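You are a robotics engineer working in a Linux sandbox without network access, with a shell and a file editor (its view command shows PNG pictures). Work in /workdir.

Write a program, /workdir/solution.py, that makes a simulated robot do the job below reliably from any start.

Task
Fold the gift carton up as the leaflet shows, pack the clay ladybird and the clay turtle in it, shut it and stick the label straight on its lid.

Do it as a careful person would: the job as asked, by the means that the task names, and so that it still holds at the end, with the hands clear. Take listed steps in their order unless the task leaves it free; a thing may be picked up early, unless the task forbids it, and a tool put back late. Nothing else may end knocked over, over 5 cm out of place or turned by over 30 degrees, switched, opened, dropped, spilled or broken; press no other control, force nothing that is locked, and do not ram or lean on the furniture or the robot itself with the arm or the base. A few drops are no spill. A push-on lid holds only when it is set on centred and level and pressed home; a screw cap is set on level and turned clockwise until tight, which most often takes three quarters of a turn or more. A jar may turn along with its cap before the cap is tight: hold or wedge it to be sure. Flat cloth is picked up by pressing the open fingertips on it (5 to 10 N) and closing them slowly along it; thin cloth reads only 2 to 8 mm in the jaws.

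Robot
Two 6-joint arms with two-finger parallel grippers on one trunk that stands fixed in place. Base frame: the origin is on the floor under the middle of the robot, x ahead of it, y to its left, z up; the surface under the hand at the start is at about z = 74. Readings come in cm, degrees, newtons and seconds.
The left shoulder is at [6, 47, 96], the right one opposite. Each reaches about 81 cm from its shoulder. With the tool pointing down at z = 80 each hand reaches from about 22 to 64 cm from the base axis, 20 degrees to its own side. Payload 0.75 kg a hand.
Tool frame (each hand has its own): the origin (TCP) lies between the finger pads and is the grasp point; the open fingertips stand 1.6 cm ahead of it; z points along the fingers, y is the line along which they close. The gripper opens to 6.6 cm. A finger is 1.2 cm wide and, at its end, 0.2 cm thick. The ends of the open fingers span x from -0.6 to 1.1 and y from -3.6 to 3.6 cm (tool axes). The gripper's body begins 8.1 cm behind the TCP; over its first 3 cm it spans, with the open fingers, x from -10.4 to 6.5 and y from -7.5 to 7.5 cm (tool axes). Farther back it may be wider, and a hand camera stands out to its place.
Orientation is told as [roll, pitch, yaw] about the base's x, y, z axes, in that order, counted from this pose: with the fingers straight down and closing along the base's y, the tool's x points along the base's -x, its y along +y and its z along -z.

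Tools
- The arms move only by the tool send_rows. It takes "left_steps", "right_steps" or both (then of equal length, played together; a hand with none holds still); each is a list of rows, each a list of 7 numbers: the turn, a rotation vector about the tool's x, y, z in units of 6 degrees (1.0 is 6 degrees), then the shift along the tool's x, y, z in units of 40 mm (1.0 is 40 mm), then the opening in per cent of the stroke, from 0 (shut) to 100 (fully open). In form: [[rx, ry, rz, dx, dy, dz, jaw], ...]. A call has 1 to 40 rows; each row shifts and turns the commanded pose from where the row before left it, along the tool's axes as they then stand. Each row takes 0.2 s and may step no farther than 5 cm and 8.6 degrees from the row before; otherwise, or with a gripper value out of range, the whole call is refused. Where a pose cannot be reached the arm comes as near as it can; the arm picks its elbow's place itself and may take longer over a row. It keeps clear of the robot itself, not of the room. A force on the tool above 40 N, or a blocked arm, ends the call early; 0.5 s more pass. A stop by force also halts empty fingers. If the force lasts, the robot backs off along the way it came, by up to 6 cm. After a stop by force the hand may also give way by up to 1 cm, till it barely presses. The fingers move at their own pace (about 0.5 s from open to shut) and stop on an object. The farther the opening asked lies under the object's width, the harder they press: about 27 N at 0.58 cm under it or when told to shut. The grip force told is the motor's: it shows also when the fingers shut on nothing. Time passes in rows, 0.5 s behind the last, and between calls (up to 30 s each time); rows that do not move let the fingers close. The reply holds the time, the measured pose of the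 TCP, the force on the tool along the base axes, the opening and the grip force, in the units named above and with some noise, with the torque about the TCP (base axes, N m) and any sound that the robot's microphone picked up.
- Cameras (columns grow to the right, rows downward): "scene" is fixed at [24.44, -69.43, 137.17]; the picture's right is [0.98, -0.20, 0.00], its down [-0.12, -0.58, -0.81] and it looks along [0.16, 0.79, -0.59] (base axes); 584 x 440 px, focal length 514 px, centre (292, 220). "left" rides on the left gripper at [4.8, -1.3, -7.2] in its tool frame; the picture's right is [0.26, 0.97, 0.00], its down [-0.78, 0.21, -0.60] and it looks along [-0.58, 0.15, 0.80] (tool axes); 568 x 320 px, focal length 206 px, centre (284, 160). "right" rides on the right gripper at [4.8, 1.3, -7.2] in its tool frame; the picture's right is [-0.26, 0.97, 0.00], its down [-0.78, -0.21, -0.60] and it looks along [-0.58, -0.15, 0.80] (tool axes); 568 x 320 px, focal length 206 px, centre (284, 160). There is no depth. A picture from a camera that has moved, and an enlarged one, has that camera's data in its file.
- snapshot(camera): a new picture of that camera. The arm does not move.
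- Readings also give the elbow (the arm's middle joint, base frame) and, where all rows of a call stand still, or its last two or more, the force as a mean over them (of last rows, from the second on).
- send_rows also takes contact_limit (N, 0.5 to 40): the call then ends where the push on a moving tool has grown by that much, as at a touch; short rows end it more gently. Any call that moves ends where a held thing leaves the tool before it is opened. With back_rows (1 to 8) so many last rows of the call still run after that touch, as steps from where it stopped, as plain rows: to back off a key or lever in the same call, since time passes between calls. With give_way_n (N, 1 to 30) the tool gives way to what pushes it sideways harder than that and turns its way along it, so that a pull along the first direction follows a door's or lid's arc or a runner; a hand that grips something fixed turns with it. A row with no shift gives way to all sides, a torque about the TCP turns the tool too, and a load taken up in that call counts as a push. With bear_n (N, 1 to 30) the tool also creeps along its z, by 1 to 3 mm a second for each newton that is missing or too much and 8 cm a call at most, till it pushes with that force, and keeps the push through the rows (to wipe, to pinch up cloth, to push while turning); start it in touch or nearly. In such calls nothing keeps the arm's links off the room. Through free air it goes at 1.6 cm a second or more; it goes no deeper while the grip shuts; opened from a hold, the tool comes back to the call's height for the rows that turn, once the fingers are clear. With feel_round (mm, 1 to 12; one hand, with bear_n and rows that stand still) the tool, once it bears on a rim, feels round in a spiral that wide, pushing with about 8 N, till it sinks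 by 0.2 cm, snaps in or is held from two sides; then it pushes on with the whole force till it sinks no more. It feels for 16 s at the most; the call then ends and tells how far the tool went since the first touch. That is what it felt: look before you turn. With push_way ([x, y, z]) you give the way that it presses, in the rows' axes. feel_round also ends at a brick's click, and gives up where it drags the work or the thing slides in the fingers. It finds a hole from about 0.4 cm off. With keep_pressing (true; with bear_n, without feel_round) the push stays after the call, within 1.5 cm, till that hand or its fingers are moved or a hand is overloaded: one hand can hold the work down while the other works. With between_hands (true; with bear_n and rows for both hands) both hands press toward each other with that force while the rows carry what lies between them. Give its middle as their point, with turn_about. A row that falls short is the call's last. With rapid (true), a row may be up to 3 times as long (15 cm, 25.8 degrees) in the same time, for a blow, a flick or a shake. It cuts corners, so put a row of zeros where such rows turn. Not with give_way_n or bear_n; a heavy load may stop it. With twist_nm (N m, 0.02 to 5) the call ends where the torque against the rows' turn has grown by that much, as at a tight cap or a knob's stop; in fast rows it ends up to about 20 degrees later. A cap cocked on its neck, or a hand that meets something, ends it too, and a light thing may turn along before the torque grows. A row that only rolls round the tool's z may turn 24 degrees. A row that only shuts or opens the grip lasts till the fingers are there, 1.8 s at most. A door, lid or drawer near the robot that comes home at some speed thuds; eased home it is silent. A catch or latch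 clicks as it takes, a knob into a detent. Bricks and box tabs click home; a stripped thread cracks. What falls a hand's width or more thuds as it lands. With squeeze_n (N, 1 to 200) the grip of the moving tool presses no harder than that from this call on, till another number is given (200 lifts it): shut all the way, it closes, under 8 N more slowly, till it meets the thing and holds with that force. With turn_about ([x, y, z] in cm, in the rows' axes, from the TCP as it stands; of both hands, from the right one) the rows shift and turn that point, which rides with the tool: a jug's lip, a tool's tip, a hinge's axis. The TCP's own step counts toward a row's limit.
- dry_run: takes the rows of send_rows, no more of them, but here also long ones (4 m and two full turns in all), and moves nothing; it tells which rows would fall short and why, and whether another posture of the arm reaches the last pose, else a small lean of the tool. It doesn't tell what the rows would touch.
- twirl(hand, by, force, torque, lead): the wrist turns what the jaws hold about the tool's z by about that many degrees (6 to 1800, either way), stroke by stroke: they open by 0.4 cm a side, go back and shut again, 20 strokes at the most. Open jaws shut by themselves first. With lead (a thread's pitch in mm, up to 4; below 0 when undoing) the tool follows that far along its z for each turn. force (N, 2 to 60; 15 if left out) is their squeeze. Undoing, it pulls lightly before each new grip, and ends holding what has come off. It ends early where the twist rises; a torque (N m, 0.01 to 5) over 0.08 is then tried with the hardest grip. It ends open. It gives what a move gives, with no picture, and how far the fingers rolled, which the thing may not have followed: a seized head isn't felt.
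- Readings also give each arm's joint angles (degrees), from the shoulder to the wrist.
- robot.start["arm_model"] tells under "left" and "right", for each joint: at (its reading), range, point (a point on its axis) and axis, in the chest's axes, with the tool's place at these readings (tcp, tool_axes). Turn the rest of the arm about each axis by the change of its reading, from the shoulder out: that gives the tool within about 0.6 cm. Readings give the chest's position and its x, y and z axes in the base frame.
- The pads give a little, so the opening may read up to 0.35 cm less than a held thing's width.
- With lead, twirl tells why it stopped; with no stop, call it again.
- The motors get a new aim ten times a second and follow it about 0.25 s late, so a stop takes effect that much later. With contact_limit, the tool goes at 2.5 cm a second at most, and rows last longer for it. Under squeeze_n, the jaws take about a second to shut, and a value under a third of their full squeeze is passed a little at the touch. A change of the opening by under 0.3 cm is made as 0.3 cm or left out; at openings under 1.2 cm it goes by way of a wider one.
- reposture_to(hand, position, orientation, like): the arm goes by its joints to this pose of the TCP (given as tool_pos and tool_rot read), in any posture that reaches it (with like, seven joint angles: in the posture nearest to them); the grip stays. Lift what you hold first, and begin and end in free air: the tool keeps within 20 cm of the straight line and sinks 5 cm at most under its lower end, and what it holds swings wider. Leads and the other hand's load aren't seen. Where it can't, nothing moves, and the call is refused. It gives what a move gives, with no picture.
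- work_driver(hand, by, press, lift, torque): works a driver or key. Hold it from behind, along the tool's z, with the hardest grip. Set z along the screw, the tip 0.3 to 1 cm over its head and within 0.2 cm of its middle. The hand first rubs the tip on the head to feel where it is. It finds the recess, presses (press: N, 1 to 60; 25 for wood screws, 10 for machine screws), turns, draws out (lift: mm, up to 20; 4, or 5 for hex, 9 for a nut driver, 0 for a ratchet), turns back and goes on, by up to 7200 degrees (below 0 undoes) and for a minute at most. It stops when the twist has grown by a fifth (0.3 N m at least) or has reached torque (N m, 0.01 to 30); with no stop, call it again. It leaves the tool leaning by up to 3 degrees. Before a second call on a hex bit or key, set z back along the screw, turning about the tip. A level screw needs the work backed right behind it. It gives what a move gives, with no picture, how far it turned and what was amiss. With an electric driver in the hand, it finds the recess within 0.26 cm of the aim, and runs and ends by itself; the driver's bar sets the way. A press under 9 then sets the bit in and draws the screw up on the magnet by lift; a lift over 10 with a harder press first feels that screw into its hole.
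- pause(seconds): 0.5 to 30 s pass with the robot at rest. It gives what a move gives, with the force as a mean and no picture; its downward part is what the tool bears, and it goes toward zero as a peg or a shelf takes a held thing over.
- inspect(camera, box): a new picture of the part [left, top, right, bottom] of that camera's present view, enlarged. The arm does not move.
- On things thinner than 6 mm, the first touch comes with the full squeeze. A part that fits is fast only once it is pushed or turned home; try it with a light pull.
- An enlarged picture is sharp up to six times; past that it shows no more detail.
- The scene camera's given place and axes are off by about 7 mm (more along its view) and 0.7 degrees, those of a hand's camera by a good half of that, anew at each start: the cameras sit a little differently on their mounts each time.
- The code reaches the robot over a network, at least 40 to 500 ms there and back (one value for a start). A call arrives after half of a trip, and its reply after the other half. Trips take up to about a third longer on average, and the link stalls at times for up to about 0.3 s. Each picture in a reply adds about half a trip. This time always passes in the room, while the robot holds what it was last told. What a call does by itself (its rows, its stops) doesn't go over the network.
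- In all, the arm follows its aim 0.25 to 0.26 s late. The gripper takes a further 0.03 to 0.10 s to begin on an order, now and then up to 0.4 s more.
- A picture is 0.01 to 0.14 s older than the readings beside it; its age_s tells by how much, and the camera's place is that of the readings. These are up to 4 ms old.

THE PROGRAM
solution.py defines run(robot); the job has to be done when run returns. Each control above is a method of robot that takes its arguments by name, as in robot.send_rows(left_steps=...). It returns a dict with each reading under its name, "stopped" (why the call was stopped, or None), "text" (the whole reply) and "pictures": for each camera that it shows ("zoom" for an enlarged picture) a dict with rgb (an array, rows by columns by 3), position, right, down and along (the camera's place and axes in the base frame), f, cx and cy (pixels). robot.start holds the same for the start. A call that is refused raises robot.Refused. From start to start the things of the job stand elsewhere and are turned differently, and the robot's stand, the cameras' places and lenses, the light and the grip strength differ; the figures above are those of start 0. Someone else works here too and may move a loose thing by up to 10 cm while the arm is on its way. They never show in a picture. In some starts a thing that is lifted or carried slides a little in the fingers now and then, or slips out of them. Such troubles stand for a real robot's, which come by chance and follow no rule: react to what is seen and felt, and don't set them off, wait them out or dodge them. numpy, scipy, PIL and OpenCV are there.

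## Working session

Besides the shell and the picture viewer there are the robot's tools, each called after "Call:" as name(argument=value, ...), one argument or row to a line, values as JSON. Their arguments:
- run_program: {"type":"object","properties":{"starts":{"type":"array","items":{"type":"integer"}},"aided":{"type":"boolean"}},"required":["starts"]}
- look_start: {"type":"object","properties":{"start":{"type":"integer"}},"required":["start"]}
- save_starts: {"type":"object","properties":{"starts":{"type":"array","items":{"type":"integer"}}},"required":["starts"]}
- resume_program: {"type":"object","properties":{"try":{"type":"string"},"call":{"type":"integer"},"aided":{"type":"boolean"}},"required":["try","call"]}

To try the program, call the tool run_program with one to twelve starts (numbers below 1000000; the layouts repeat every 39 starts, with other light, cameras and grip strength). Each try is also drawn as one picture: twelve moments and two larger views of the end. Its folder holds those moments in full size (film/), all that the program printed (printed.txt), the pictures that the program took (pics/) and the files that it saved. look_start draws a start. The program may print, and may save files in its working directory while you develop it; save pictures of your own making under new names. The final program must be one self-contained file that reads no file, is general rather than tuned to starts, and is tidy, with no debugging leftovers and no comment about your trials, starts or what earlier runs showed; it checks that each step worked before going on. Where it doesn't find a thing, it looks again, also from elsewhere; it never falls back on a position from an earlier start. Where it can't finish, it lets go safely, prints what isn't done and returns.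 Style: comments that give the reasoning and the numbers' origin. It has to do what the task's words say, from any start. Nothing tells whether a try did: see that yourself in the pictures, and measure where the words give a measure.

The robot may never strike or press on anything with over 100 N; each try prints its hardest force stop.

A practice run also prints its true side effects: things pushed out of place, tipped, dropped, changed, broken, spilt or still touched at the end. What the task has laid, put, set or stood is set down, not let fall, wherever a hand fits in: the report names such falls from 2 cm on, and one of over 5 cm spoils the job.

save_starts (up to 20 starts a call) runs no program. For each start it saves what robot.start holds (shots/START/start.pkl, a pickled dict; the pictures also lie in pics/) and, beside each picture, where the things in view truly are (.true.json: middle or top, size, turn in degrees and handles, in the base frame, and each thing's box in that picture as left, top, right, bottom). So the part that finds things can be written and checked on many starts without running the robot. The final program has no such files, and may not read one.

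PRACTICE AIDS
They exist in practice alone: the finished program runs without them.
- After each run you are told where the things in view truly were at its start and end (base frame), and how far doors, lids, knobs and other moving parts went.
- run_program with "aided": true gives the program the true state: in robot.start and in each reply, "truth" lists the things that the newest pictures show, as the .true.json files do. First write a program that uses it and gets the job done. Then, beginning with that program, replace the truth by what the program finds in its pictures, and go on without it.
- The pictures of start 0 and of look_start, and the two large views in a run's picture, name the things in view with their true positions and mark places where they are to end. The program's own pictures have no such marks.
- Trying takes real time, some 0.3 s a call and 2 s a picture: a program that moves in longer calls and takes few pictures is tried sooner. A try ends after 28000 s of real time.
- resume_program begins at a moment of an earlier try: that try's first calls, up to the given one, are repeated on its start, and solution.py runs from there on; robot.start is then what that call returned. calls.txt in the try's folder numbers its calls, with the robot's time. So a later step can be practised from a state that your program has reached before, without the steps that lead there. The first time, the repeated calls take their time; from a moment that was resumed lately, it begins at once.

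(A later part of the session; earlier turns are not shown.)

```bash
cd /workdir/src; cat parts.txt; cat fold.py
```

```text
carton.py eyes.py bench.py animals.py fold.py lid.py


# ---------------------------------------------------------------------------------------------
# Leaflet, step 2: front and back wall
#
# A crease springs back by about 22 degrees and a good quarter of the fold. So each is folded far
# past the angle at which it is to stand.
# ---------------------------------------------------------------------------------------------

WALLS = ["front", "back"]


def wall_grip(carton, wall, gap=0.0, out=0.0):
    """The right hand takes the back wall and the left the front wall, from the side and clear of the flaps."""
    s, slant, high, wide, camera = (-1, 35, 4.9, 6.4, 1) if wall == "back" else (1, 34, 4.6, 6.3, -1)
    flat = PANELS[wall].out
    up = carton.place(wall)[0] @ flat
    back = cos(slant) * vec(0, s, 0) + sin(slant) * up
    return carton.frame.pose(carton.spot(wall, flat[0] * (4.9 + high), s * wide) + out * back, tool(back, camera * up), gap)


def floor_holder(bench, z=0.4, push=(0, 0, 0)):
    """The left hand's shut fingertips on the floor, turned to keep its body off the stand and the rising lid."""
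    frame, arm = bench.carton.frame, bench.hands.arms["left"]
    middle = frame.point((1.5, 1, 0))
    lean = np.interp(np.linalg.norm((middle - arm.shoulder)[:2]), (40, 62), (8, 28))
    return frame.pose((1.5, 1, z), aim(arm.heading_to(middle), lean, 35), 0, push)


def at_ear_edge(carton, angle, push=0.0, out=0.0, lift=0.0, x=7.8):
    """The right hand's lower fingertip at the cut edge of the right back ear, pushing along the ear and lifting it."""
    point = carton.folded({"right back ear": angle}).spot("right back ear", x, -12.6 - out, 0.03)
    return finger(carton.frame, point, aim(72, 60, 90), STROKE, -UP, rot_x(-angle) @ vec(0, push, lift))


def get_under_ear(bench):
    """Flat card offers no grip, but a fingertip that pushes on its cut edge with 7 N can lift it by friction.
    Once the ear keeps 5 degrees of that, the next push goes in underneath."""
    hands, edge = bench.hands, partial(at_ear_edge, bench.carton)

    def is_past(goal):
        return (hands.pose("right").p - goal.p) @ bench.carton.frame.R[:, 1] > 1.2

    for _ in range(7):
        hands.move({"right": [edge(0, out=0.6), edge(0, lift=-1), edge(0, 7, lift=-2)],
                    "left": [hands.goal("left")] * 2 + [floor_holder(bench, push=(0, -3, -24))]}, speed=2)
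        if is_past(edge(0)):
            return
        boost = 0.0
        for angle in (14, 28, 42, 44, 44):
            goal = edge(angle, 7, lift=min(angle / 10, 2))
            hands.move({"right": Pose(goal.p + boost * UP, goal.R, goal.gap, goal.push)}, speed=2, hold=1)
            behind = goal.p[2] - hands.pose("right").p[2]
            if is_past(goal) or angle > 40 and behind < 0.2:
                break
            boost += 0.7 * behind
        hands.move({"right": [edge(35, 2), edge(30, out=0.8), edge(10, out=0.8)],
                    "left": floor_holder(bench, push=-24 * UP)}, speed=3)
    raise Upset("the finger did not get under the ear")


def pry_up_back_wall(bench):
    """Under its bent ear the right hand's lower finger wedges the wall up, and rolls into a grip on it."""
    hands, carton = bench.hands, bench.carton.folded({"back": 0})
    frame, edge, holder = carton.frame, partial(at_ear_edge, carton), partial(floor_holder, bench)
    raised = carton.folded({"back": 62, "right back ear": 0})
    flat = aim(72, 62, 90)
    roll = turn_of(flat.T @ frame.R.T @ wall_grip(raised, "back").R)

    def wedge(angle):
        late = np.interp(angle, (20, 62), (0, 1))
        point = carton.folded({"back": angle}).spot("back", 9.8 + 0.2 * late, -7.3 + 0.6 * late, 0.05 - 0.003 * angle)
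        lift, push = 0.2 * min(angle, 20), 8 * max(0, 1 - angle / 20)
        return finger(frame, point, flat @ rot_vec(np.interp(angle, (15, 62), (0, 1)) * roll), STROKE,
                      (sin(angle), 0, -cos(angle)), (-lift * sin(angle), push, lift * cos(angle)))

    hands.swing({"right": edge(0, out=1).shifted(8 * UP), "left": holder(5)}, cocked=["right"])
    bench.glance("right")
    bench.carton = carton
    hands.settle({"right": edge(0, out=1).shifted(1.5 * UP), "left": holder(1.5)}, within=0.15)
    hands.move({"left": [holder(), holder(push=-24 * UP)]}, speed=3)
    get_under_ear(bench)
    hands.move({"right": [wedge(0).shifted(frame.R @ vec(-0.3, -1.6, 0)), wedge(0)],
                "left": [hands.goal("left"), holder(push=(0, -4, -24))]}, speed=3)
    for angles in ((5, 10, 15, 20), (30, 40, 50, 62)):
        hands.move({"right": [wedge(angle) for angle in angles], "left": holder(push=-24 * UP)}, speed=3)
    hands.move({"right": wall_grip(raised, "back")}, speed=2, hold=2)
    require(hands.pose("right").gap > ONE_CARD, "the jaws missed the back wall")
    bench.carton = raised
    hands.move({"left": [holder(), holder(8), holder(10).shifted(vec(-2, 6, 0))]})


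def take_back_wall(bench):
    """A wall that already stands part way is simply taken from the side."""
    hands, grip = bench.hands, partial(wall_grip, bench.carton, "back")
    hands.swing({"right": grip(STROKE, 7).shifted(8 * UP)}, cocked=["right"])
    hands.move({"right": [grip(STROKE, 4).shifted(2 * UP), grip(STROKE)]}, speed=5)
    hands.move({"right": grip()}, speed=2, hold=2)
    require(hands.pose("right").gap > ONE_CARD, "the jaws missed the back wall")


def slipped(grip, slip):
    """The grip after it has slid along the tool's x and z and turned about its y. The turn is counted about the
    blank's middle, so that a search can tell it from a slide."""
    middle, turn = vec(-4, 0, 14), rot_y(slip[2])
    return Pose(grip.p + grip.R @ (vec(slip[0], 0, slip[1]) + middle - turn @ middle), grip.R @ turn, grip.gap)


def see_hanging(bench, front):
    """How the lifted blank has slipped in the right hand, and the angle at which its floor hangs from that wall."""
    sight, hand = Sight([bench.hands.look("left")]), bench.hands.pose("right")

    def model(x):
        carton = Carton(Frame(0, 0, 0), {"back": x[3], "front": front})
        grip, frame = slipped(wall_grip(carton, "back"), x), carton.frame
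        frame.R = hand.R @ grip.R.T
        frame.origin = hand.p + frame.R @ (frame.origin - grip.p)
        return carton

    def score(x):
        carton = model(x)
        return sight.score(carton.frame, carton.solids())

    best = climb(score, max(((0, 0, 0, back) for back in range(20, 81, 10)), key=score), (0.6, 0.6, 3, 4), 3)
    require(sight.misfit(model(best)) < 0.2, "the blank does not hang in the hand as it should")
    return best[:3], best[3]


def overfold_walls(bench):
    """In the air, each hand rolls its wall to the crease's stop (135 degrees; the grips give by 15 more)."""
    hands, start, place = bench.hands, bench.carton, bench.place
    front = max(start.angles["front"] - 5, 0)

    def stage(back, front, tilt, lift, yaw, x=39.0, y=place.y):
        """39 cm out, the hands' bodies clear the robot's stand. The lid hangs back a little."""
        return Carton(Frame(x, y, yaw, tilt, lift), {"back": back, "front": front, "lid": -3})

    aloft = Frame(39, min(place.y, 10.5), 0)
    hands.swing({"left": aloft.pose((-1, 15, 29), aim(-90, 2), STROKE)})
    # First out from under the stand's overhang, then up, and round so that the front wall faces the left hand.
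    clear = start.frame.yaw, max(start.frame.x, 33), min(start.frame.y, 15)
    hands.arms["right"].rest = wall_grip(stage(62, 0, 0, 0.5, *clear), "back")
    now = [34, front, 8, 12, -18, aloft.x, aloft.y]
    stages = stage(start.angles["back"], 0, 0, 1, *clear), stage(46, 0, -15, 5, *clear), stage(34, 0, -6, 11, *clear)
    droop = 1.8 * UP  # of the front wall, while the blank hangs from one crease
    hands.move({"right": [wall_grip(carton, "back") for carton in stages] + [wall_grip(stage(*now), "back").shifted(droop)]},
               speed=4, hold=2)
    require(hands.pose("right").gap > ONE_CARD, "the blank slipped out")
    slip, hanging = see_hanging(bench, front)
    now[0] = max(now[0], hanging + 3)
    hands.move({"right": slipped(wall_grip(stage(*now), "back"), slip).shifted(droop)}, speed=4)
    hands.swing({"left": wall_grip(stage(*now), "front", STROKE, 8)}, cocked=["left"])
    hands.move({"left": wall_grip(stage(*now), "front", STROKE)}, speed=5)
    require(hands.jaws("left", 0) > ONE_CARD, "the jaws missed the front wall")
    hands.arms["left"].rest = wall_grip(stage(0, 70, 0, 0, 0, place.x), "front")

    def both_to(*goals):
        stages = []
        for goal in goals:
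            goal = [*goal, *now[len(goal):]]
            stages += [stage(*numbers) for numbers in np.linspace(now, goal, 7)[1:]]
            now[:] = goal
        hands.move({"left": [wall_grip(carton, "front") for carton in stages],
                    "right": [slipped(wall_grip(carton, "back"), slip) for carton in stages]}, speed=4)
        require(min(hands.pose(hand).gap for hand in HANDS) > ONE_CARD, "a wall slipped out")

    # The card takes its set over some seconds.
    both_to((34, 80, 0, 12, -13), (29, 155, -9, 12.4, -5))
    hands.call("pause", seconds=10)
    both_to((34, 75, -4, 12, -5), (90, 72, 15, 9, 0), (150, 68, 55, 7, 0, 39, place.y))
    hands.call("pause", seconds=10)
    both_to((82, 84, 0, 6, 0), (78, 82, 0, 5, 0, place.x, place.y), (78, 82, 0, 0))
    bench.carton = stage(*now)
    for arm in hands.arms.values():
        arm.rest = None
    bench.back_off()


def fold_walls(bench):
    carton = bench.survey(WALLS)
    x, y, yaw = carton.frame.numbers[:3]
    if not (27 < x < 41 and -7 < y < 17 and abs(yaw) < 8):
        drag(bench, 0.4, bench.place)
    if carton.angles["back"] < 25:
        pry_up_back_wall(bench)
    else:
        take_back_wall(bench)
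    overfold_walls(bench)
    angles = bench.survey(WALLS).angles
    require(min(angles[wall] for wall in WALLS) > 62, "a wall does not stand")


# ---------------------------------------------------------------------------------------------
# Step 3: the ears
# ---------------------------------------------------------------------------------------------

def fold_ear(bench, hand, wall):
    """One finger sweeps the ear round; the other comes behind the wall, and they pinch the two nearly flat."""
    hands, carton = bench.hands, bench.carton
    s, d, ear = SIDE[hand], PANELS[wall].out[0], f"{hand} {wall} ear"

    def at(angle, gap=0.0, off=-0.2, out=0.0):
        point = carton.folded({ear: angle}).spot(ear, d * 7.2, s * 11, off) + out * vec(0, 0.55 * s, 0.9)
        # Rolled at first, so that the tip and not the finger's flank meets the leaning ear, and turned off the stand.
        roll, turn = np.interp(angle, (30, 90), (25, 0)), np.interp(angle, (0, 55), (10 * (d < 0), 0))
        return finger(carton.frame, point, aim(-(90 + turn) * s, 55, d * s * roll), gap, (-d, 0, 0))

    def pinch(gap, y, off=-0.15):
        return finger(carton.frame, carton.spot(wall, d * 7.2, s * y, off), aim(-90 * s, 55), gap, (d, 0, 0))

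    hands.swing({hand: at(0, off=-2.3, out=5).shifted(3 * UP)}, cocked=[hand])
    hands.settle({hand: at(0, off=-2.3, out=3)})
    hands.move({hand: [at(0, off=-2.3), at(30, off=-0.5), at(55, 0.5, 0), at(75, 3, 0), at(90, 5.5)]}, speed=5)
    hands.move({hand: [at(110, 5.5), at(130, 5), pinch(2.8, 5.8), pinch(0.9, 5.6)]}, speed=3.5)
    bench.fold({ear: 98 if crease_flat(bench, hand) else 20})
    # The wall is let go after the ear, and slowly: its crease's friction then keeps it 6 degrees more upright.
    hands.move({hand: [pinch(3.1, 5.8, 0), pinch(3.3, 7.3, 0.2)]}, speed=4)
    hands.move({hand: [pinch(4, 7.4, -0.3), pinch(4.9, 7.5, -1.1), at(95, 5, -0.4), at(95, 5, -0.4, 6)]}, speed=5)


def crease_flat(bench, hand):
    """Pinches a fold for some seconds; tells whether the jaws had both of its sides."""
    doubled = bench.hands.jaws(hand, 0, squeeze=15) > 0.42
    bench.hands.call("pause", seconds=3)
    return doubled


def fold_ears(bench, hand):
    def is_in(wall):
        return bench.carton.angles[f"{hand} {wall} ear"] > 90

    bench.survey(WALLS)
    if astray(bench):
        drag(bench, 0.4, bench.place, WALLS)
    bench.press_floor(OTHER[hand], 0, 1.5 * SIDE[hand])
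    bench.glance(hand)
    for wall in 2 * WALLS:
        if not is_in(wall):
            fold_ear(bench, hand, wall)
    bench.back_off()
    require(all(map(is_in, WALLS)), "an ear is not in")


# ---------------------------------------------------------------------------------------------
# Steps 4 and 5: the side walls
#
# A side's rim only gets over the ears, and its tab into the slot, while front and back wall stand
# within 9 degrees of upright. The front wall does by itself; the back wall, with the lid, is held.
# ---------------------------------------------------------------------------------------------

def ear_grip(carton, gap=0.0, out=0.0, push=0.0):
    """The left hand on its back ear: pushing that down sets the wall upright. The lean clears the lid."""
    lean = carton.angles["back"] - 53
    return carton.frame.pose(carton.spot("left back ear", 7.6, 10.9) + out * UP,
                             tool((-sin(lean), 0, cos(lean)), (-1, 0, 0)), gap, -push * UP)


def flap(carton, hand, angle, curl):
    """The side flap raised and curled over; of its two upper creases the rim's gives first."""
    rim = min(max(curl - 10, curl / 2), 82)
    return carton.folded({hand + " outer": angle, hand + " rim": rim, hand + " inner": curl - rim})


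def under_flap(carton, hand, angle, curl, lean, r, off):
    s = SIDE[hand]
    return finger(carton.frame, flap(carton, hand, angle, curl).spot(hand + " inner", -2.4, s * r, off),
                  rot_y(angle / 8 - 12) @ aim(-82 * s, lean, 90 * s), 4, (0, s, 0))


def raise_flap(bench, hand):
    """With a finger under it, the flap goes up to 85 degrees; it then stays at about 37."""
    up = (30, 15, 50, 18.6, -0.3), (60, 15, 48, 18.4, -0.2), (85, 15, 46, 18.4, -0.2)
    away = (60, 0, 45, 18.4, -0.2), (40, 0, 48, 18.8, -0.5), (40, 0, 48, 23, -0.5), (45, 0, 45, 25, 0)
    bench.hands.move({hand: [under_flap(bench.carton, hand, *numbers) for numbers in up]}, speed=5)
    bench.hands.move({hand: [under_flap(bench.carton, hand, *numbers) for numbers in away]})
    bench.fold({hand + " outer": 37})


def steep(hand, lean):
    return rot_y(-13) @ aim(-90 * SIDE[hand], lean, -90 * SIDE[hand])


def side_clamp(carton, hand, gap=0.0, z=1.7, push=0.0, lean=2.0):
    """Low on the double wall: pinched higher up, the tab digs into the floor short of its slot."""
    R = steep(hand, lean)
    return carton.frame.pose(vec(-0.5, 7.97 * SIDE[hand], 1.7) + (1.7 - z) * R[:, 2], R, gap, -push * UP)


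def roll_side(bench, hand):
    """One finger pushes the flap up and rolls it over the ears, the other backs the wall; they end in a pinch."""
    hands, carton, s = bench.hands, bench.carton, SIDE[hand]

    def at(angle, curl, r, gap, lean, off=-0.25):
        return finger(carton.frame, flap(carton, hand, angle, curl).spot(hand + " inner", -0.8, s * r, off),
                      steep(hand, lean), gap, (0, -s, 0))

    def pinch(gap, z, lean):
        return finger(carton.frame, (-0.5, s * 8.55, z), steep(hand, lean), gap, (0, s, 0))

    def behind(angle, off=0.0):
        point = carton.folded({hand + " outer": angle}).spot(hand + " outer", -0.5, s * 13.6, -0.25) + vec(0, s * off, 0)
        return finger(carton.frame, point, steep(hand, 14), 4.6, (0, s, 0))

    if carton.angles[hand + " inner"] < 40:
        hands.swing({hand: at(40, 0, 24, 0, 18, 0)})
        hands.move({hand: [at(35, 0, 22.5, 0, 18, -2), at(37, 0, 20, 0, 18, -2), at(50, 10, 19.3, 0, 18, -1.2),
                           at(70, 14, 19, 0, 18, -0.5), at(92, 20, 19, 0, 18), at(92, 45, 19, 2, 18),
                           at(90, 70, 19, 5, 15), at(90, 90, 19.2, 6.3, 12)]}, speed=5)
    else:  # a side that has sprung open is still curled, so the open jaws come down over it
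        start = min(carton.angles[hand + " outer"], 88)
        hands.swing({hand: behind(start, 1).shifted(7 * UP)})
        hands.move({hand: [behind(start, 1), behind(start), behind((start + 90) / 2), behind(93), pinch(4.6, 4.4, 12)]}, speed=4)
    bench.fold({hand + " outer": 50, hand + " rim": 37, hand + " inner": 65})
    hands.move({hand: [pinch(5.2, 4, 10), pinch(4.5, 2.9, 8), pinch(3.5, 1.9, 4)]}, speed=4)
    # The tab has to ride over the floor: jaws that shut on their way up lift it, on their way down they would jam it.
    for _ in range(3):
        hands.move({hand: [pinch(3, 1, 2)] * 3 + [pinch(2.4, 1.1, 2), pinch(1.5, 1.4, 4), pinch(0.9, 1.6, 5)]}, speed=4)
        if hands.jaws(hand, 0) < 1.4:
            break
    require(0.6 < hands.pose(hand).gap < 1.4, f"the {hand} side did not roll over")


def press_rim(bench, hand):
    def on(z, push=0.0):
        s = SIDE[hand]
        return bench.carton.frame.pose((-1.5, 7.8 * s, z), rot_y(-13) @ aim(-90 * s, 4, -65 * s), 0, -push * UP)

    bench.hands.settle({hand: on(8.5)}, within=0.15)
    bench.hands.move({hand: [on(6.4), on(6.3, 20), on(6.3, 20), on(6.3, 20), on(6.4), on(9)]}, speed=3)


def latch_side(bench, hand):
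    """As the jaws ease, the fresh crease's spring sets the tab into its slot; a press on the rim clicks it home."""
    hands, carton = bench.hands, bench.carton
    hands.move({hand: side_clamp(carton, hand, z=1.5)})
    hands.jaws(hand, 0, squeeze=3)
    hands.move({hand: side_clamp(carton, hand, z=0.6)}, speed=2)
    hands.jaws(hand, 2)
    hands.move({hand: [side_clamp(carton, hand, 4, z=4), side_clamp(carton, hand, 4, z=8.6)]})
    press_rim(bench, hand)


def hold_by_ear(bench):
    """The left hand holds the carton for the right flap. Tipped back, it lets a finger get under the flap."""
    hands, carton = bench.hands, bench.carton
    hands.swing({"left": ear_grip(carton, STROKE, 7)})
    bench.glance("left")
    bench.take_hold("left", partial(ear_grip, carton))
    tipped = carton.moved(*carton.frame.numbers[:3], 16).folded({"left back ear": 85, "back": 70})
    # The push adds some 3 degrees; past 90, the flap would rub on the lid and fold at the wrong crease.
    carton = bench.fold({"left back ear": 85, "back": 84})
    held, under = [ear_grip(carton), ear_grip(carton, push=9)], partial(under_flap, carton, "right")
    if carton.angles["right outer"] > 25:
        return hands.move({"left": held}, speed=4)
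    hands.swing({"right": under(0, 0, 52, 22.5, 6)})
    hands.move({"left": ear_grip(tipped), "right": under(0, 0, 52, 22.5, 0.5)}, speed=4)
    hands.move({"right": under(0, 0, 52, 19, 0.5)}, speed=4)
    hands.move({"left": held, "right": under(10, 10, 52, 18.8, -1)}, speed=4)
    require(hands.pose("left").gap > ONE_CARD, "the carton slipped out")
    raise_flap(bench, "right")


def hold_by_side(bench):
    """The right hand holds the carton for the left flap, and lifts it to let a finger get under that."""
    hands, carton = bench.hands, bench.carton
    clamp, under = partial(side_clamp, carton, "right"), partial(under_flap, carton, "left")
    hands.swing({"right": clamp(STROKE, 11)})
    bench.glance("left")
    bench.take_hold("right", lambda gap, out: clamp(gap, 1.7 + 1.3 * out), 0.5)
    if carton.angles["left outer"] > 25:
        return hands.move({"right": clamp(push=10)})
    lifted = carton.moved(*carton.frame.numbers[:3], 0, 4.5)
    hands.swing({"left": under(0, 0, 52, 23, 7)})
    hands.move({"right": side_clamp(lifted, "right", lean=4), "left": under(0, 0, 52, 23, 2.2)}, speed=5)
    hands.move({"left": under(0, 0, 52, 19, 2.2)}, speed=4)
    hands.move({"right": [clamp(), clamp(push=10)], "left": under(15, 10, 52, 18.8, -1)}, speed=4)
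    require(hands.pose("right").gap > 0.5, "the carton slipped out")
    raise_flap(bench, "left")


def fold_side(bench, hand):
    hands, outer, rim, inner = bench.hands, hand + " outer", hand + " rim", hand + " inner"
    square = dict.fromkeys(WALLS + [outer, rim, inner, hand + " front ear", hand + " back ear"], 90)

    def look():
        loose = WALLS * (hand == "right") + [outer] + [inner] * (bench.carton.angles[rim] > 0)
        bench.survey(loose)
        return (drag(bench, 0.4, bench.place, loose) if astray(bench) else bench.carton).angles

    def clicked():  # each tab clicks once as it goes home, the right one first
        return hands.clicks > (hand == "left")

    if look()[outer] < 75 or not clicked():
        (hold_by_ear if hand == "right" else hold_by_side)(bench)
        roll_side(bench, hand)
        latch_side(bench, hand)
    if clicked():
        bench.fold(square)
    bench.back_off()
    # A side that is not latched falls back to 50 degrees.
    require(look()[outer] > 75 and clicked(), f"the {hand} side's tab did not click home")
    bench.fold(square)
```

```bash
cd /workdir; sed -n 62,80p runs/072_start57/log.txt | cut -c1-330; ls runs/072_start57; sed -n 94,100p runs/072_start57/calls.txt | cut -c1-300; grep -n -i "40 N" runs/064_start47/*.txt | cut -c1-300
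```

```text
85 fold_ear+14 l[-7.5 13.8 9.5|-0.0 0.0 -0.1|g0.00] 
86 fold_ear+15 l[-7.4 12.7 4.7|0.1 0.1 -0.1|g0.00] 
87 fold_ear+16 l[-4.8 8.3 2.8|0.2 0.1 -0.1|g5.52] fw=84 lfe=88
88 fold_ear+17 l[-4.9 5.6 2.2|-0.0 0.0 -0.2|g0.85] fw=88 lfe=167
89 crease_flat+2 l[-5.0 5.6 2.2|-0.0 0.0 -0.2|g0.53] fw=90 lfe=172 C[35.3 1.1 74.7 1.0 0.0]
91 fold_ear+20 l[-3.8 7.0 2.4|-0.4 -0.3 -0.1|g3.15] lfe=112
92 fold_ear+21 l[-4.8 11.3 8.3|-0.0 -0.1 0.0|g4.90] fw=84 lfe=101
93 fold_ear+14 l[7.6 13.9 9.5|-0.0 0.1 0.0|g0.00] 
94 fold_ear+15 l[7.6 12.7 4.7|-0.0 0.1 -0.0|g0.00] 
95 fold_ear+16 l[5.4 8.4 2.7|0.3 0.2 -0.3|g5.47] bw=82 lbe=86
96 fold_ear+17 l[4.9 5.6 2.1|-0.1 -0.0 -0.3|g0.85] lbe=170 llw=1
97 !! stopped in row 1 (right hand): the force on the tool passed its limit at 40 N (the readings are from after the stop); the commanded pose is now the measured one
97 crease_flat+2 l[4.8 5.5 2.2|-0.3 -0.1 -0.2|g0.57] bw=84 lbe=172 llw=-3
99 fold_ear+20 l[3.4 7.2 2.6|-0.1 -0.1 0.1|g3.40] bw=79 lbe=101 llw=1 C[35.4 0.5 74.7 5.0 0.0]
100 fold_ear+21 l[4.8 11.3 8.4|-0.1 -0.1 0.0|g4.85] 
101 let_go+9 r[0.1 -4.9 18.7|0.7 0.6 3.8|g0.00] 
102 let_go+9 l[4.8 19.4 22.7|-0.1 -0.1 0.1|g6.60] 
102 == STEP fold_ears right t=282 04:32:41
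103 survey+4 l[11.8 16.2 42.1|0.0 -0.2 0.0|g6.60] 
calls.txt
film
film.png
log.txt
my
pics
printed.txt
solution.py
94 254.6 s send_rows
95 259.3 s send_rows
96 262.7 s send_rows
97 263.6 s send_rows
98 267.3 s pause
99 270.3 s send_rows
100 273.6 s send_rows
```

```bash
cd /workdir/src; cat bench.py animals.py
```

```text
# ---------------------------------------------------------------------------------------------
# What all steps share
# ---------------------------------------------------------------------------------------------

STAND_FACE, STAND_TOP = 18.0, 83.3  # the robot's own stand, which overhangs the board
ONE_CARD = 0.1  # the jaws read 0.2 to 0.3 cm on one card, 0.9 on a double wall and 0 on nothing


def tool(back, camera):
    """The tool's axes, from the direction in which the wrist lies and the side that the camera is on."""
    z = -unit(vec(*back))
    x = unit(vec(*camera) - z * (z @ vec(*camera)))
    return np.stack([x, np.cross(z, x), z], 1)


def finger(frame, point, R, gap, side, push=(0, 0, 0)):
    """The pose that puts one fingertip, the one on the given side, at a point of the frame."""
    y = R[:, 1] * np.sign(R[:, 1] @ vec(*side))
    return frame.pose(vec(*point) - y * gap / 2, R, gap, push)


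def require(condition, trouble):
    if not condition:
        raise Upset(trouble)


class Bench:
    """The hands, and what is known of the things on the board."""

    def __init__(self, robot):
        self.hands = Hands(robot)
        self.carton = None
        self.place = None  # where the carton is to be worked on
        self.animals = {}
        self.sight = None, None

    def lookout(self, hand):
        """High beside the carton, clear of the upright lid, with the box in view between the open fingers."""
        s, frame = SIDE[hand], self.carton.frame
        return Pose((np.clip(frame.x, 30, 40), np.clip(frame.y, -8, 16) + 18.4 * s, BOARD + 21.7), aim(-90 * s, 15), STROKE)

    def survey(self, loose=()):
        """Looks with both hands where the carton is and how the loose creases stand."""
        hands = self.hands
        if self.sight[0] is not hands.reply:
            hands.swing({hand: self.lookout(hand) for hand in HANDS})
            sight = Sight([hands.look(hand) for hand in HANDS])
            self.sight = hands.reply, sight
        return self.match(self.sight[1], loose)

    def match(self, sight, loose=()):
        carton = sight.carton(self.carton, loose)
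        require(sight.misfit(carton) < 0.2, "the carton does not look as it should")
        self.carton = carton
        return carton

    def glance(self, hand):
        """A last look before a hand takes hold: someone may have moved the carton meanwhile."""
        sight = Sight([self.hands.look(hand)])
        found = sight.placed(self.carton, 4.0)
        moved = np.linalg.norm(found.frame.origin - self.carton.frame.origin) > 1.5
        require(not (moved and sight.misfit(found) < 0.5 * sight.misfit(self.carton) - 0.02), "the carton was moved")

    def fold(self, angles):
        self.carton = self.carton.folded(angles)
        return self.carton

    def view_of(self, hand, point, height):
        """A picture from so high above a point, which shows just over the fingertips."""
        arm = self.hands.arms[hand]
        for lean in range(-10, 41, 5):
            R = aim(arm.heading_to(point), lean)
            ray = R @ vec(-sin(16), 0, cos(16))
            pose = Pose(point + ray * height / ray[2] - R @ (arm.mount[0] - TIP), R, STROKE)
            if arm.reaches(pose, False) and arm.joints_for(pose, False)[2] > 50:
                break
        self.hands.swing({hand: pose})
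        return self.hands.look(hand)

    def leaning(self, hand, point, least):
        """For a hand inside the carton: camera off the lid, and leaning as far as the arm's reach asks."""
        for lean in range(least, 50, 3):
            R = rot_y(-8) @ aim(-90 * SIDE[hand], lean, -90 * SIDE[hand])
            if self.hands.arms[hand].joints_for(self.carton.frame.pose(point, R), False)[2] > 55:
                break
        return R

    def press_floor(self, hand, x, y):
        """Holds the carton down with shut fingertips."""
        frame, R = self.carton.frame, self.leaning(hand, (x, y, 0.4), 16)
        self.hands.swing({hand: frame.pose(vec(x, y, 6.4) - 4 * R[:, 2], R)})
        self.hands.move({hand: [frame.pose((x, y, 1.5), R), frame.pose((x, y, 0.4), R),
                                frame.pose((x, y, 0.4), R, 0, -22 * UP)]}, speed=6)

    def take_hold(self, hand, pose_for, least=ONE_CARD):
        """Comes down over upright card and grips it; pose_for(gap, out) gives the poses."""
        self.hands.settle({hand: pose_for(3, 5)})
        self.hands.move({hand: pose_for(3, 0)}, speed=5)
        require(self.hands.jaws(hand, 0) > least, "the jaws missed the card")

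    def let_go(self, hand):
        """Sets down what it alone carries, and leaves in the plane of the open jaws, so that card slides out of them."""
        hands, arm = self.hands, self.hands.arms[hand]
        rest, arm.rest = arm.rest, None
        if rest and hands.pose(hand).gap > ONE_CARD and not hands.arms[OTHER[hand]].rest:
            hands.move({hand: [rest.shifted((arm.goal.p - rest.p) * UP), rest]}, speed=4)
        goal = arm.goal
        eased = goal.opened(STROKE * (hands.pose(hand).gap > ONE_CARD))
        out = eased.shifted(11 * unit(1.5 * (UP - goal.R[:, 1] * goal.R[2, 1]) - goal.R[:, 2]))
        hands.move({hand: [goal.opened(goal.gap), eased, out, out.shifted(vec(0, 4 * SIDE[hand], 4))]}, speed=7)

    def back_off(self):
        for hand in sorted(HANDS, key=lambda hand: self.hands.pose(hand).gap > ONE_CARD):
            if self.hands.goal(hand).p[2] < BOARD + 20.5:
                with suppress(Upset):
                    self.let_go(hand)
        self.sight = None, None

    def attempt(self, step, *arguments):
        """Each step begins with a fresh look and leaves out what is done, so it can simply be tried again."""
        for _ in range(4):
            try:
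                return step(self, *arguments)
            except (Upset, self.hands.robot.Refused) as upset:
                trouble = str(upset)
                self.back_off()
        raise Failed(trouble)


def upright(yaw, lean=18.0):
    """Jaws that close across this direction; at yaw 0 the lean keeps the camera off the upright lid."""
    return rot_z(yaw) @ rot_y(-lean) @ aim(-90, 0, -90)


def drag(bench, z, to, loose=()):
    """Slides the carton under two fingertips on its floor or its lid: they grip card better than the board does."""
    start, angles = bench.carton.frame, bench.carton.angles
    hand = "left" if start.y + to.y > 0 else "right"
    R = upright(0) if angles["back"] > 25 and angles["lid"] < 80 else aim(-50 * SIDE[hand], 25)

    def on(frame, up=0.0, push=0.0):
        return frame.pose(vec(0.8, 0, z) - up * R[:, 2], R, STROKE, -push * UP)

    bench.hands.swing({hand: on(start, 9)})
    bench.hands.move({hand: [on(start), on(start, 0, 8), on(to, 0, 8), on(to), on(to, 9)]}, speed=4)
    bench.carton = Carton(to, angles)
    return bench.survey(loose)


def astray(bench):
    """Too near the stand, or too far from the working place; turned, the carton brings a wrist nearer the stand."""
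    x, y, yaw = (bench.carton.frame.numbers - bench.place.numbers)[:3]
    return not (0.35 * abs(yaw) - 3 < x < 4 and abs(y) < 2.5)


# ---------------------------------------------------------------------------------------------
# The animals
# ---------------------------------------------------------------------------------------------

# Balls (middle from the fingertips, radius) round the gripper's camera, the bracket opposite, its rail and its fingers.
HAND_BALLS = [((4.7, 0, -9.8), 2.5), ((-9, 0, -13), 3.5)]
HAND_BALLS += [((0, s * y, z), radius) for s in (1, -1) for y, z, radius in ((6, -10.6, 3), (4.5, -5, 1.8), (3.7, -2, 1))]
SEATS = {"ladybird": -2.6, "turtle": 2.6}  # side by side: y from the middle of the floor


def seek_animal(bench, name):
    """Looks from close above, first where the animal was last seen or the scene camera sees it, then all over."""
    def clues():
        yield bench.animals.get(name)
        yield find_animal(bench.hands.look("scene"), name)[0]
        for x, y in ((45, 28), (33, 33), (45, 42), (33, 50), (50, 14), (35, 12)):
            yield find_animal(bench.view_of("left", vec(x, y, BOARD), 34), name)[0]

    for clue in clues():
        for _ in range(2):
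            if clue:
                by_lid = bench.carton.angles["back"] > 25 and abs(bench.carton.frame.local(clue.origin)[1]) < 18
                clue, whole = find_animal(bench.view_of("left", clue.origin, 34 if by_lid else 24), name)
                if whole:
                    bench.animals[name] = clue
                    return clue
    raise Failed(f"the {name} was not found")


def room_for_hand(bench, pose):
    """How near the gripper's body comes to the carton, or to the 3 cm that the robot keeps from its stand."""
    card = np.concatenate([np.linspace(solid, np.roll(solid, 1, 0), 5).reshape(-1, 3) for solid in bench.carton.solids()])
    card = bench.carton.frame.point(card)
    room = []
    for middle, radius in HAND_BALLS:
        p = pose.p + pose.R @ middle
        room += [np.hypot(max(p[0] - STAND_FACE, 0), max(p[2] - STAND_TOP, 0)) - radius - 3,
                 np.linalg.norm(card - p, axis=1).min() - radius]
    return min(room)


def animal_grip(bench, name):
    """The (yaw, lean) nearest to square across the animal at which the arm reaches and the hand has room."""
    animal, arm = bench.animals[name], bench.hands.arms["left"]
    other = next(place for key, place in bench.animals.items() if key != name)

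    def cost(choice):
        turn, lean = choice
        pose = Pose(animal.point((0, 0, 0.4)), upright(animal.yaw + turn, lean))
        if not (arm.reaches(pose, False) and arm.reaches(pose.shifted(7 * UP), False)):
            return 1e6
        beside = min(np.linalg.norm(pose.p + s * 3.5 * pose.R[:, 1] - other.origin) for s in (1, -1)) - 3.2
        return abs((turn + 90) % 180 - 90) + 1.5 * abs(lean - 18) + 0.05 * abs((animal.yaw + turn + 180) % 360 - 180) \
            - 40 * min(room_for_hand(bench, pose), 0) - 40 * min(beside, 0)

    turn, lean = min(((half + skew, lean) for half in (0, 180) for skew in range(-45, 46, 15)
                      for lean in (18, 8, 28, 0, 36)), key=cost)
    return animal.yaw + turn, lean


def pick_up(bench, name):
    """Takes an animal with 5 N, for clay; returns its width in the jaws."""
    hands, animal = bench.hands, bench.animals[name]
    R = upright(*animal_grip(bench, name))
    hands.swing({"left": Pose(animal.point((0, 0, 7.4)), R, STROKE)})
    closer, _ = find_animal(hands.look("left"), name)
    bench.animals[name] = closer or animal
    require(closer and np.linalg.norm(closer.origin - animal.origin) < 1.2, f"the {name} was moved")
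    grip = Pose(closer.point((0, 0, 0.4)), R, STROKE)
    hands.settle({"left": grip.shifted(3 * UP)})
    hands.move({"left": grip}, speed=5)
    width = hands.jaws("left", 0, squeeze=5)
    require(width > 2.5, f"the jaws missed the {name}")
    hands.arms["left"].rest = grip.opened(0)
    hands.move({"left": grip.opened(0).shifted(3 * UP)})
    return width


def set_down(bench, name, pose, width):
    hands = bench.hands
    hands.move({"left": pose}, speed=4)
    require(hands.pose("left").gap > 2, f"the {name} slipped out")
    hands.arms["left"].rest = None
    hands.jaws("left", min(width + 0.9, STROKE))
    hands.move({"left": hands.goal("left").shifted(5 * UP)})


def in_the_way(bench, point):
    """Under the left flap at the working place, or where the left hand's body sweeps low beside it."""
    x, y, _ = bench.place.local(point)
    return -12 < x < 8.5 and y < 31 or -14 < x < 13 and y < 25


def clear_the_way(bench, name):
    if not (in_the_way(bench, bench.animals[name].origin) and in_the_way(bench, seek_animal(bench, name).origin)):
        return
    other = next(place for key, place in bench.animals.items() if key != name)
    width = pick_up(bench, name)
    arm = bench.hands.arms["left"]
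    spots = [Pose(bench.place.point((x, y, 0.5)), rot_z(turn) @ arm.goal.R)
             for turn in (0, 30, -30, 60, -60) for x, y in ((15, 28), (13, 35), (20, 22), (5, 36))]
    there = max(spots, key=lambda spot: min(np.linalg.norm(spot.p - other.origin), 9) + 9 * arm.reaches(spot))
    bench.hands.swing({"left": there.shifted(3 * UP)}, speed=12)
    set_down(bench, name, there, width)
    bench.animals[name] = Frame(*there.p[:2], 0)
    bench.hands.move({"left": there.shifted(10 * UP).opened(STROKE)})


def put_in(bench, name, y):
    """Returns where the animal is seen to lie afterwards."""
    hands, frame = bench.hands, bench.carton.frame
    width = pick_up(bench, name)
    # Low as far as the box, then just over its 6.2 cm wall.
    R = upright(0)
    here = hands.goal("left")
    aside = 25 - frame.local(here.p)[1]
    if aside > 0:  # the hand's body would hit the lid as it turns; an animal that slipped may lie behind a wall
        here = here.shifted(4.4 * UP * (aside > 15))
        hands.move({"left": [here, here.shifted(aside * frame.R[:, 1])]})
    hands.swing({"left": frame.pose((3, 25, 3.5), R)}, speed=12)
    hands.move({"left": [frame.pose(point, R) for point in ((-1, 14, 7.6), (-1, y, 7.6), (0.2, y, 4.5))]}, speed=10)
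    set_down(bench, name, frame.pose((0.3, y, 0.7), R), width)
    hands.move({"left": frame.pose((-1.5, y, 10), R, STROKE)}, hold=2)
    animal, _ = find_animal(hands.look("left"), name)
    bench.animals[name] = animal or frame
    hands.move({"left": frame.pose((-2, 18, 11), R, STROKE)}, speed=14)
    return animal


def pack(bench, name):
    frame, y = bench.survey(["lid"]).frame, SEATS[name]

    def is_seated(animal):
        return animal and np.linalg.norm(frame.local(animal.origin) - (0.3, y, 0)) < 2

    require(is_seated(seek_animal(bench, name)) or is_seated(put_in(bench, name, y)), f"the {name} is not in its place")
```

```bash
cd /workdir/src; cat lid.py
```

```text
# ---------------------------------------------------------------------------------------------
# Step 6: the lid's tuck flap and wings
# ---------------------------------------------------------------------------------------------

def anchor_grip(carton, hand, gap=0.0, out=0.0, push=0.0):
    """On a double wall, leaning far towards the robot to leave the lid to the other hand."""
    back = vec(-sin(44), 0, cos(44))
    return carton.frame.pose(vec(0.6, 7.97 * SIDE[hand], 4.1) + out * back, tool(back, (-1, 0, 0)), gap, -push * UP)


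def anchor(bench, hand):
    grip = partial(anchor_grip, bench.survey(["lid"]), hand)
    bench.hands.swing({hand: grip(STROKE, 6).shifted(vec(0, 7 * SIDE[hand], 2))})
    bench.glance(hand)
    bench.take_hold(hand, grip, 0.5)
    bench.hands.move({hand: grip(push=12)})


def weigh_anchor(bench, hand):
    grip = partial(anchor_grip, bench.carton, hand)
    bench.hands.move({hand: [grip(), grip(2.5), grip(2.5, 5), grip(2.5, 6).shifted(vec(0, 9 * SIDE[hand], 2))]})


def bend_tuck(bench):
    """Only half way: the flap's spring against the front wall is all that will keep the lid shut."""
    hands, carton = bench.hands, bench.carton

    def held(angle, gap=0.0, out=0.0):
        bent = carton.folded({"tuck": angle})
        up = bent.place("tuck")[0][:, 0]
        back = cos(10) * vec(0, 1, 0) + sin(10) * up
        return carton.frame.pose(bent.spot("tuck", 24.3, 4.8) + out * back, tool(back, up), gap)

    hands.swing({"left": held(0, 6, 9)})
    hands.move({"left": held(0, 6)})
    require(hands.jaws("left", 0) > ONE_CARD, "the jaws missed the tuck flap")
    hands.move({"left": [held(angle) for angle in (20, 40, 60, 80, 95, 106)]}, speed=5)
    hands.move({"left": [held(90), held(70), held(52), held(52, 3), held(52, 3, 10)]}, speed=6)
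    bench.fold({"tuck": 52})


def bend_wing(bench, hand):
    """The lid's hinge is no stiffer than the wing's crease: so first in a grip, then swept and pinched like an ear."""
    hands, carton = bench.hands, bench.carton
    s, wing = SIDE[hand], hand + " wing"

    def held(angle, gap=0.0, out=0.0):
        # Flat while the hand passes the forearm's line, steeper where it comes over the other hand.
        R = aim(-s * (90 - angle), np.interp(angle, (55, 92), (68, 52)))
        return carton.frame.pose(carton.folded({wing: angle}).spot(wing, 16.2, s * 10.4) - out * R[:, 2], R, gap)

    def at(angle, gap=0.0, off=-0.2, out=0.0):
        point = carton.folded({wing: angle}).spot(wing, 15.8, s * 10.5, off) + vec(0, s * out, 0)
        return finger(carton.frame, point, aim(-90 * s, 60), gap, (-1, 0, 0))

    def pinch(gap, y):
        return finger(carton.frame, carton.spot("lid", 15.8, s * y, -0.15), aim(-90 * s, 60), gap, (1, 0, 0))

    hands.swing({hand: held(0, 5, 6)}, cocked=[hand])
    if carton.angles[wing] < 25:
        hands.move({hand: held(0, 5)})
        require(hands.jaws(hand, 0) > ONE_CARD, f"the jaws missed the {wing}")
        hands.move({hand: [held(angle) for angle in (20, 40, 60, 75, 92)]}, speed=5)
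        hands.move({hand: [held(70), held(48), held(48, 2.5), held(48, 2.5, 4.5)]})
        bench.fold({wing: 48})
    hands.move({hand: [at(20, out=4), at(20), at(55, 0.5, 0), at(75, 3), at(90, 5.5), at(110, 5.5), at(130, 5)]}, speed=5)
    hands.move({hand: [pinch(2.8, 4.6), pinch(0.9, 4.2)]}, speed=3)
    if crease_flat(bench, hand):
        bench.fold({wing: 100})
    hands.move({hand: [at(130, 5), at(100, 5.5, -0.4), at(95, 5.5, -0.4, 8)]}, speed=6)


def bend_flaps(bench, hand):
    other, wing = OTHER[hand], hand + " wing"
    anchor(bench, other)
    if hand == "left" and bench.carton.angles["tuck"] < 25:
        bend_tuck(bench)
    for _ in range(2):
        if bench.carton.angles[wing] < 90:
            bend_wing(bench, hand)
    if hand == "right":
        # The last chance to move the box by a wall, to where the lid is shut and the label goes on.
        there = Carton(label_place(bench), bench.carton.angles)
        bench.hands.move({"right": bench.hands.goal("right").shifted(vec(0, -4, 6))})
        bench.hands.move({"left": [anchor_grip(bench.carton, "left"), anchor_grip(there, "left")]}, speed=4)
        bench.carton = there
    weigh_anchor(bench, other)
    angles = bench.survey(["lid", "tuck"]).angles
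    require(angles["tuck"] >= 25 and angles[wing] >= 90, "a flap of the lid is not bent")


# ---------------------------------------------------------------------------------------------
# Step 7: shutting the lid
# ---------------------------------------------------------------------------------------------

def tuck_in(bench):
    """The open jaws straddle the fold between lid and tuck flap and take it down. Its two sides' pushes add up to
    one straight down, so the box needs no holding. From 106 degrees on, the flap gets in behind the front wall."""
    hands, carton, frame = bench.hands, bench.carton, bench.carton.frame

    def on_tuck(lid, tuck, off=0.0, gap=4.0):
        point = carton.folded({"lid": lid, "tuck": tuck}).spot("tuck", 23.5, 0, -0.15 - off)
        return finger(frame, point, rot_y(25) @ aim(-90, 35), gap, (-1, 0, 0))

    def straddle(lid, tuck, down_tuck, down_lid):
        bent = carton.folded({"lid": lid, "tuck": tuck})
        front, rear = bent.spot("tuck", 20.3 + down_tuck, 0, -0.15), bent.spot("lid", 20.3 - down_lid, 0, -0.15)
        span = rear - front
        R = rot_y(-atan2(span[2], span[0])) @ aim(-90, np.interp(lid, (0, 60), (35, 18)))
        return frame.pose((front + rear) / 2, R, np.linalg.norm(span))

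    start = max(carton.angles["lid"] - 4, 0)  # the picture's angle may be that much too high
    ready = on_tuck(start, 52, 4)
    hands.swing({"left": ready.shifted(vec(0, 12, 0))})
    hands.settle({"left": ready})
    bench.glance("right")
    hands.move({"left": [on_tuck(start, 52), on_tuck(max(start, 5), 70), on_tuck(max(start, 15), 82, gap=5.2),
                         straddle(max(start, 25), 94, 3.2, 4.8)]}, speed=3)
    boost = np.zeros(3)  # what the soft arm gives under the creases' push
    for lid, tuck, *grip in ((34, 97, 3.2, 5.2), (43, 105, 3.2, 5.5), (47, 116, 3.2, 5.7), (51, 120, 3.2, 5.8),
                             (62, 119, 3.1, 5.8), (71, 114, 2.9, 5.5), (77, 106, 2.2, 5.5)):
        boost = np.clip(0.3 * boost - 0.7 * hands.lag("left"), -1, 1)
        hands.move({"left": straddle(lid, tuck, *grip).shifted(boost)}, speed=3, hold=1)
        if lid < 50:
            frame = Sight([hands.look("right")]).placed(bench.fold({"lid": lid, "tuck": tuck}), 0.3).frame
            bench.carton = Carton(frame, bench.carton.angles)


def shut_lid(bench):
    hands, angles = bench.hands, bench.survey(["lid", "tuck"]).angles

    def on_lid(lid, push=0.0, off=0.0):
        point = bench.carton.folded({"lid": lid}).spot("lid", 15.5, 0, -0.2 - off)
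        R = rot_y(np.interp(lid, (72, 90), (-12, 0))) @ aim(-90, 15)
        return finger(bench.carton.frame, point, R, STROKE, (1, 0, 0), -push * UP)

    # Once it has been down, a free lid springs back to about 50 degrees; it stays lower only with its flap inside.
    if angles["lid"] < 40:
        tuck_in(bench)
    elif angles["tuck"] < 75:
        raise Failed("the tuck flap is outside, and the lid's crease is too slack to bend it against")
    else:
        hands.swing({"left": on_lid(78, off=9)})
    hands.move({"left": on_lid(78, 4)}, speed=4)
    hands.move({"left": [on_lid(90, 4), on_lid(90, 16)]}, speed=3, hold=3)
    hands.move({"left": [on_lid(90), on_lid(90, off=8)]}, speed=4)
    bench.fold({"lid": 91, "tuck": 89})
    require(bench.survey(["lid"]).angles["lid"] > 84, "the lid did not stay shut")
    bench.fold({"lid": 91.5})


# ---------------------------------------------------------------------------------------------
# Step 8: the label
# ---------------------------------------------------------------------------------------------

FEEDER_TOP = 7.5
LID_TOP = 6.0
LABEL_ON_LID = vec(0, -2.0, LID_TOP)  # as the leaflet's view from above has it: upright, 2 cm right of the middle
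PINCH_BEHIND = 2.4  # the label is pinched this far behind its middle, where it overhangs the feeder


def label_place(bench):
    """Far enough out, and turned to the right arm, for the hand that brings the label to clear the stand."""
    return Frame(39, np.clip(bench.place.y, 5, 12.5), 10)


def label_tool(pitch):
    """Jaws above and below a label that slopes down so much; the hand comes from 55 degrees to the right."""
    return rot_y(pitch) @ tool((-cos(55), -sin(55), 0), (-sin(55), cos(55), 0))


def seek_label(bench):
    """The label's place on its feeder, from close above."""
    top = Frame(42, -25, 0, lift=FEEDER_TOP)

    def found_in(camera):
        found = find_label(camera, top, (22, 32))
        return None if found is None else Frame(*top.point((*found[:2], 0))[:2], found[2], lift=FEEDER_TOP)

    for x, y in ((43, -27), (43, -18), (43, -36), (52, -22), (52, -33), (33, -27), (43, -45)):
        clue = found_in(bench.view_of("right", vec(x, y, BOARD + FEEDER_TOP), 28))
        label = clue and found_in(bench.view_of("right", clue.origin, 19))
        if label:
            return label
    raise Failed("the label was not found")


def peel_label(bench, label):
    hands = bench.hands

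    def pinch(pitch, x=-PINCH_BEHIND, z=0.0, gap=0.0):
        return label.pose((x, 0, z), label_tool(pitch), gap)

    hands.swing({"right": pinch(30, -6, 6, 3)}, cocked=["right"])
    hands.settle({"right": pinch(24, -5, 0.3, 3)})
    hands.move({"right": [pinch(20, z=0.2, gap=3), pinch(20, gap=1)]}, speed=3)
    hands.jaws("right", 0)
    # Up in an arc round the far end, which peels the glue instead of shearing it.
    arm = LABEL[0, 0] + PINCH_BEHIND
    hands.move({"right": [pinch(max(angle, 20), LABEL[0, 0] - arm * cos(angle), arm * sin(angle)) for angle in (10, 25, 40)]
                + [pinch(35, -1, 7)]}, speed=2.5)


def stick_label(bench):
    hands = bench.hands
    frame = bench.survey().frame
    if np.any(abs(frame.numbers - label_place(bench).numbers)[:3] > (2.5, 4, 9)):
        frame = drag(bench, LID_TOP, label_place(bench)).frame

    def view():
        return frame.pose((3, 0, 19), aim(-100, 15), STROKE)

    def dab(x, y=0.0, up=0.0, push=0.0):
        return frame.pose(LABEL_ON_LID + (x, y, up), aim(-100, 30), 0, -push * UP)

    def bring(pitch, x, up, gap=0.0, out=0.0):
        pinched = rot_z(-slip[2]) @ vec(-PINCH_BEHIND - slip[0], -slip[1], 0) + vec(PINCH_BEHIND - out, 0, 0)
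        R = rot_y(pitch) @ rot_z(-slip[2]) @ label_tool(0)
        return finger(frame, LABEL_ON_LID + (x, 0, up) + rot_y(pitch) @ pinched, R, gap, -UP)

    slip = np.zeros(3)  # the label's (x, y, yaw) in the jaws, from where it was pinched
    peel_label(bench, seek_label(bench))
    hands.swing({"left": view()})
    bench.glance("left")
    hands.settle({"right": [bring(30, -1.7, 7).shifted(vec(0, -10, 0)), bring(28, -1.7, 4.3)]})
    # The free label droops by 5 degrees.
    plane = Frame(frame.x, frame.y, frame.yaw, 28 + 5)
    plane.origin = hands.pose("right").p + plane.R @ vec(PINCH_BEHIND, 0, 0)
    seen = find_label(hands.look("left"), plane, (8, 8))
    require(seen is not None or hands.pose("right").gap > 0, "the label is not in the jaws")
    if seen is not None:
        slip[:] = np.where(abs(seen) > (0.3, 0.3, 1.5), seen, 0)  # less than that is the picture's error
    # Far end first; the left fingertip holds that while the lower finger slides off the glue.
    hands.move({"right": [bring(28, -1.7, 4.3), bring(26, -1.7, 2.5), bring(26, -2.1, 1.2)]}, speed=2)
    hands.move({"left": [dab(2.7, up=2.5), dab(2.7, up=0.2), dab(2.7, push=5)]}, speed=5)
    hands.move({"right": [bring(26, -2.1, 1.2, 1.2), bring(26, -2.1, 1.2, 1.2, 2.5)]}, speed=2)
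    hands.move({"right": bring(30, -2.1, 4, 3, 3).shifted(vec(0, -5, 0))})
    for x, y in ((2.5, 0), (0, 0), (-2.5, 0), (-2.9, 1.6), (-2.9, -1.6), (0, -1.6), (0, 1.6), (2.9, 1.6), (2.9, -1.6)):
        hands.move({"left": [hands.goal("left").shifted(1.2 * UP), dab(x, y, 1.2), dab(x, y, 0.1), dab(x, y, push=9)]}, speed=4, hold=3)
    hands.move({"left": [hands.goal("left").shifted(2 * UP), view()]}, hold=2)


def check_label(bench):
    bench.back_off()
    carton = bench.survey(["lid"])
    frame = carton.frame
    bench.hands.swing({"left": frame.pose((1, 0, 19), aim(-100, 15), STROKE)})
    lid = Frame(frame.x, frame.y, frame.yaw, -2.5)
    lid.origin = frame.point(LABEL_ON_LID)
    seen = find_label(bench.hands.look("left"), lid, (10, 10))
    if carton.angles["lid"] < 84 or seen is None or np.any(abs(seen) > (1, 2, 5)):
        raise Failed("the label is not straight on a shut lid")


# ---------------------------------------------------------------------------------------------
# The job
# ---------------------------------------------------------------------------------------------

def take_stock(bench):
    frame = calibrate(bench.hands)
    bench.carton = Carton(frame)
    # 35.5 cm out, the hands fit between carton and stand; within these y both arms reach across it.
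    bench.place = Frame(35.5, np.interp(frame.y, (-1.5, 11.5, 15.5), (0, 13, 14.5)), 0)
    bench.survey()
    for name in ANIMALS:
        seek_animal(bench, name)


STEPS = [
    ("find the things", take_stock),
    ("move the ladybird out of the way", clear_the_way, "ladybird"),
    ("move the turtle out of the way", clear_the_way, "turtle"),
    ("fold up the front and back wall", fold_walls),
    ("fold in the left ears", fold_ears, "left"),
    ("fold in the right ears", fold_ears, "right"),
    ("fold the right side wall", fold_side, "right"),
    ("fold the left side wall", fold_side, "left"),
    ("pack the ladybird", pack, "ladybird"),
    ("pack the turtle", pack, "turtle"),
    ("bend the tuck flap and the left wing", bend_flaps, "left"),
    ("bend the right wing", bend_flaps, "right"),
    ("shut the lid", shut_lid),
    ("stick the label on", stick_label),
    ("see that the label is straight", check_label)]


def run(robot):
    bench = Bench(robot)
    for index, (_, step, *arguments) in enumerate(STEPS):
        try:
            bench.attempt(step, *arguments)
        except Failed as failure:
            bench.back_off()
            print(f"Stopped: {failure}. Not done: {', '.join(text for text, *_ in STEPS[index:])}.")
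            return
    print("Done.")
```

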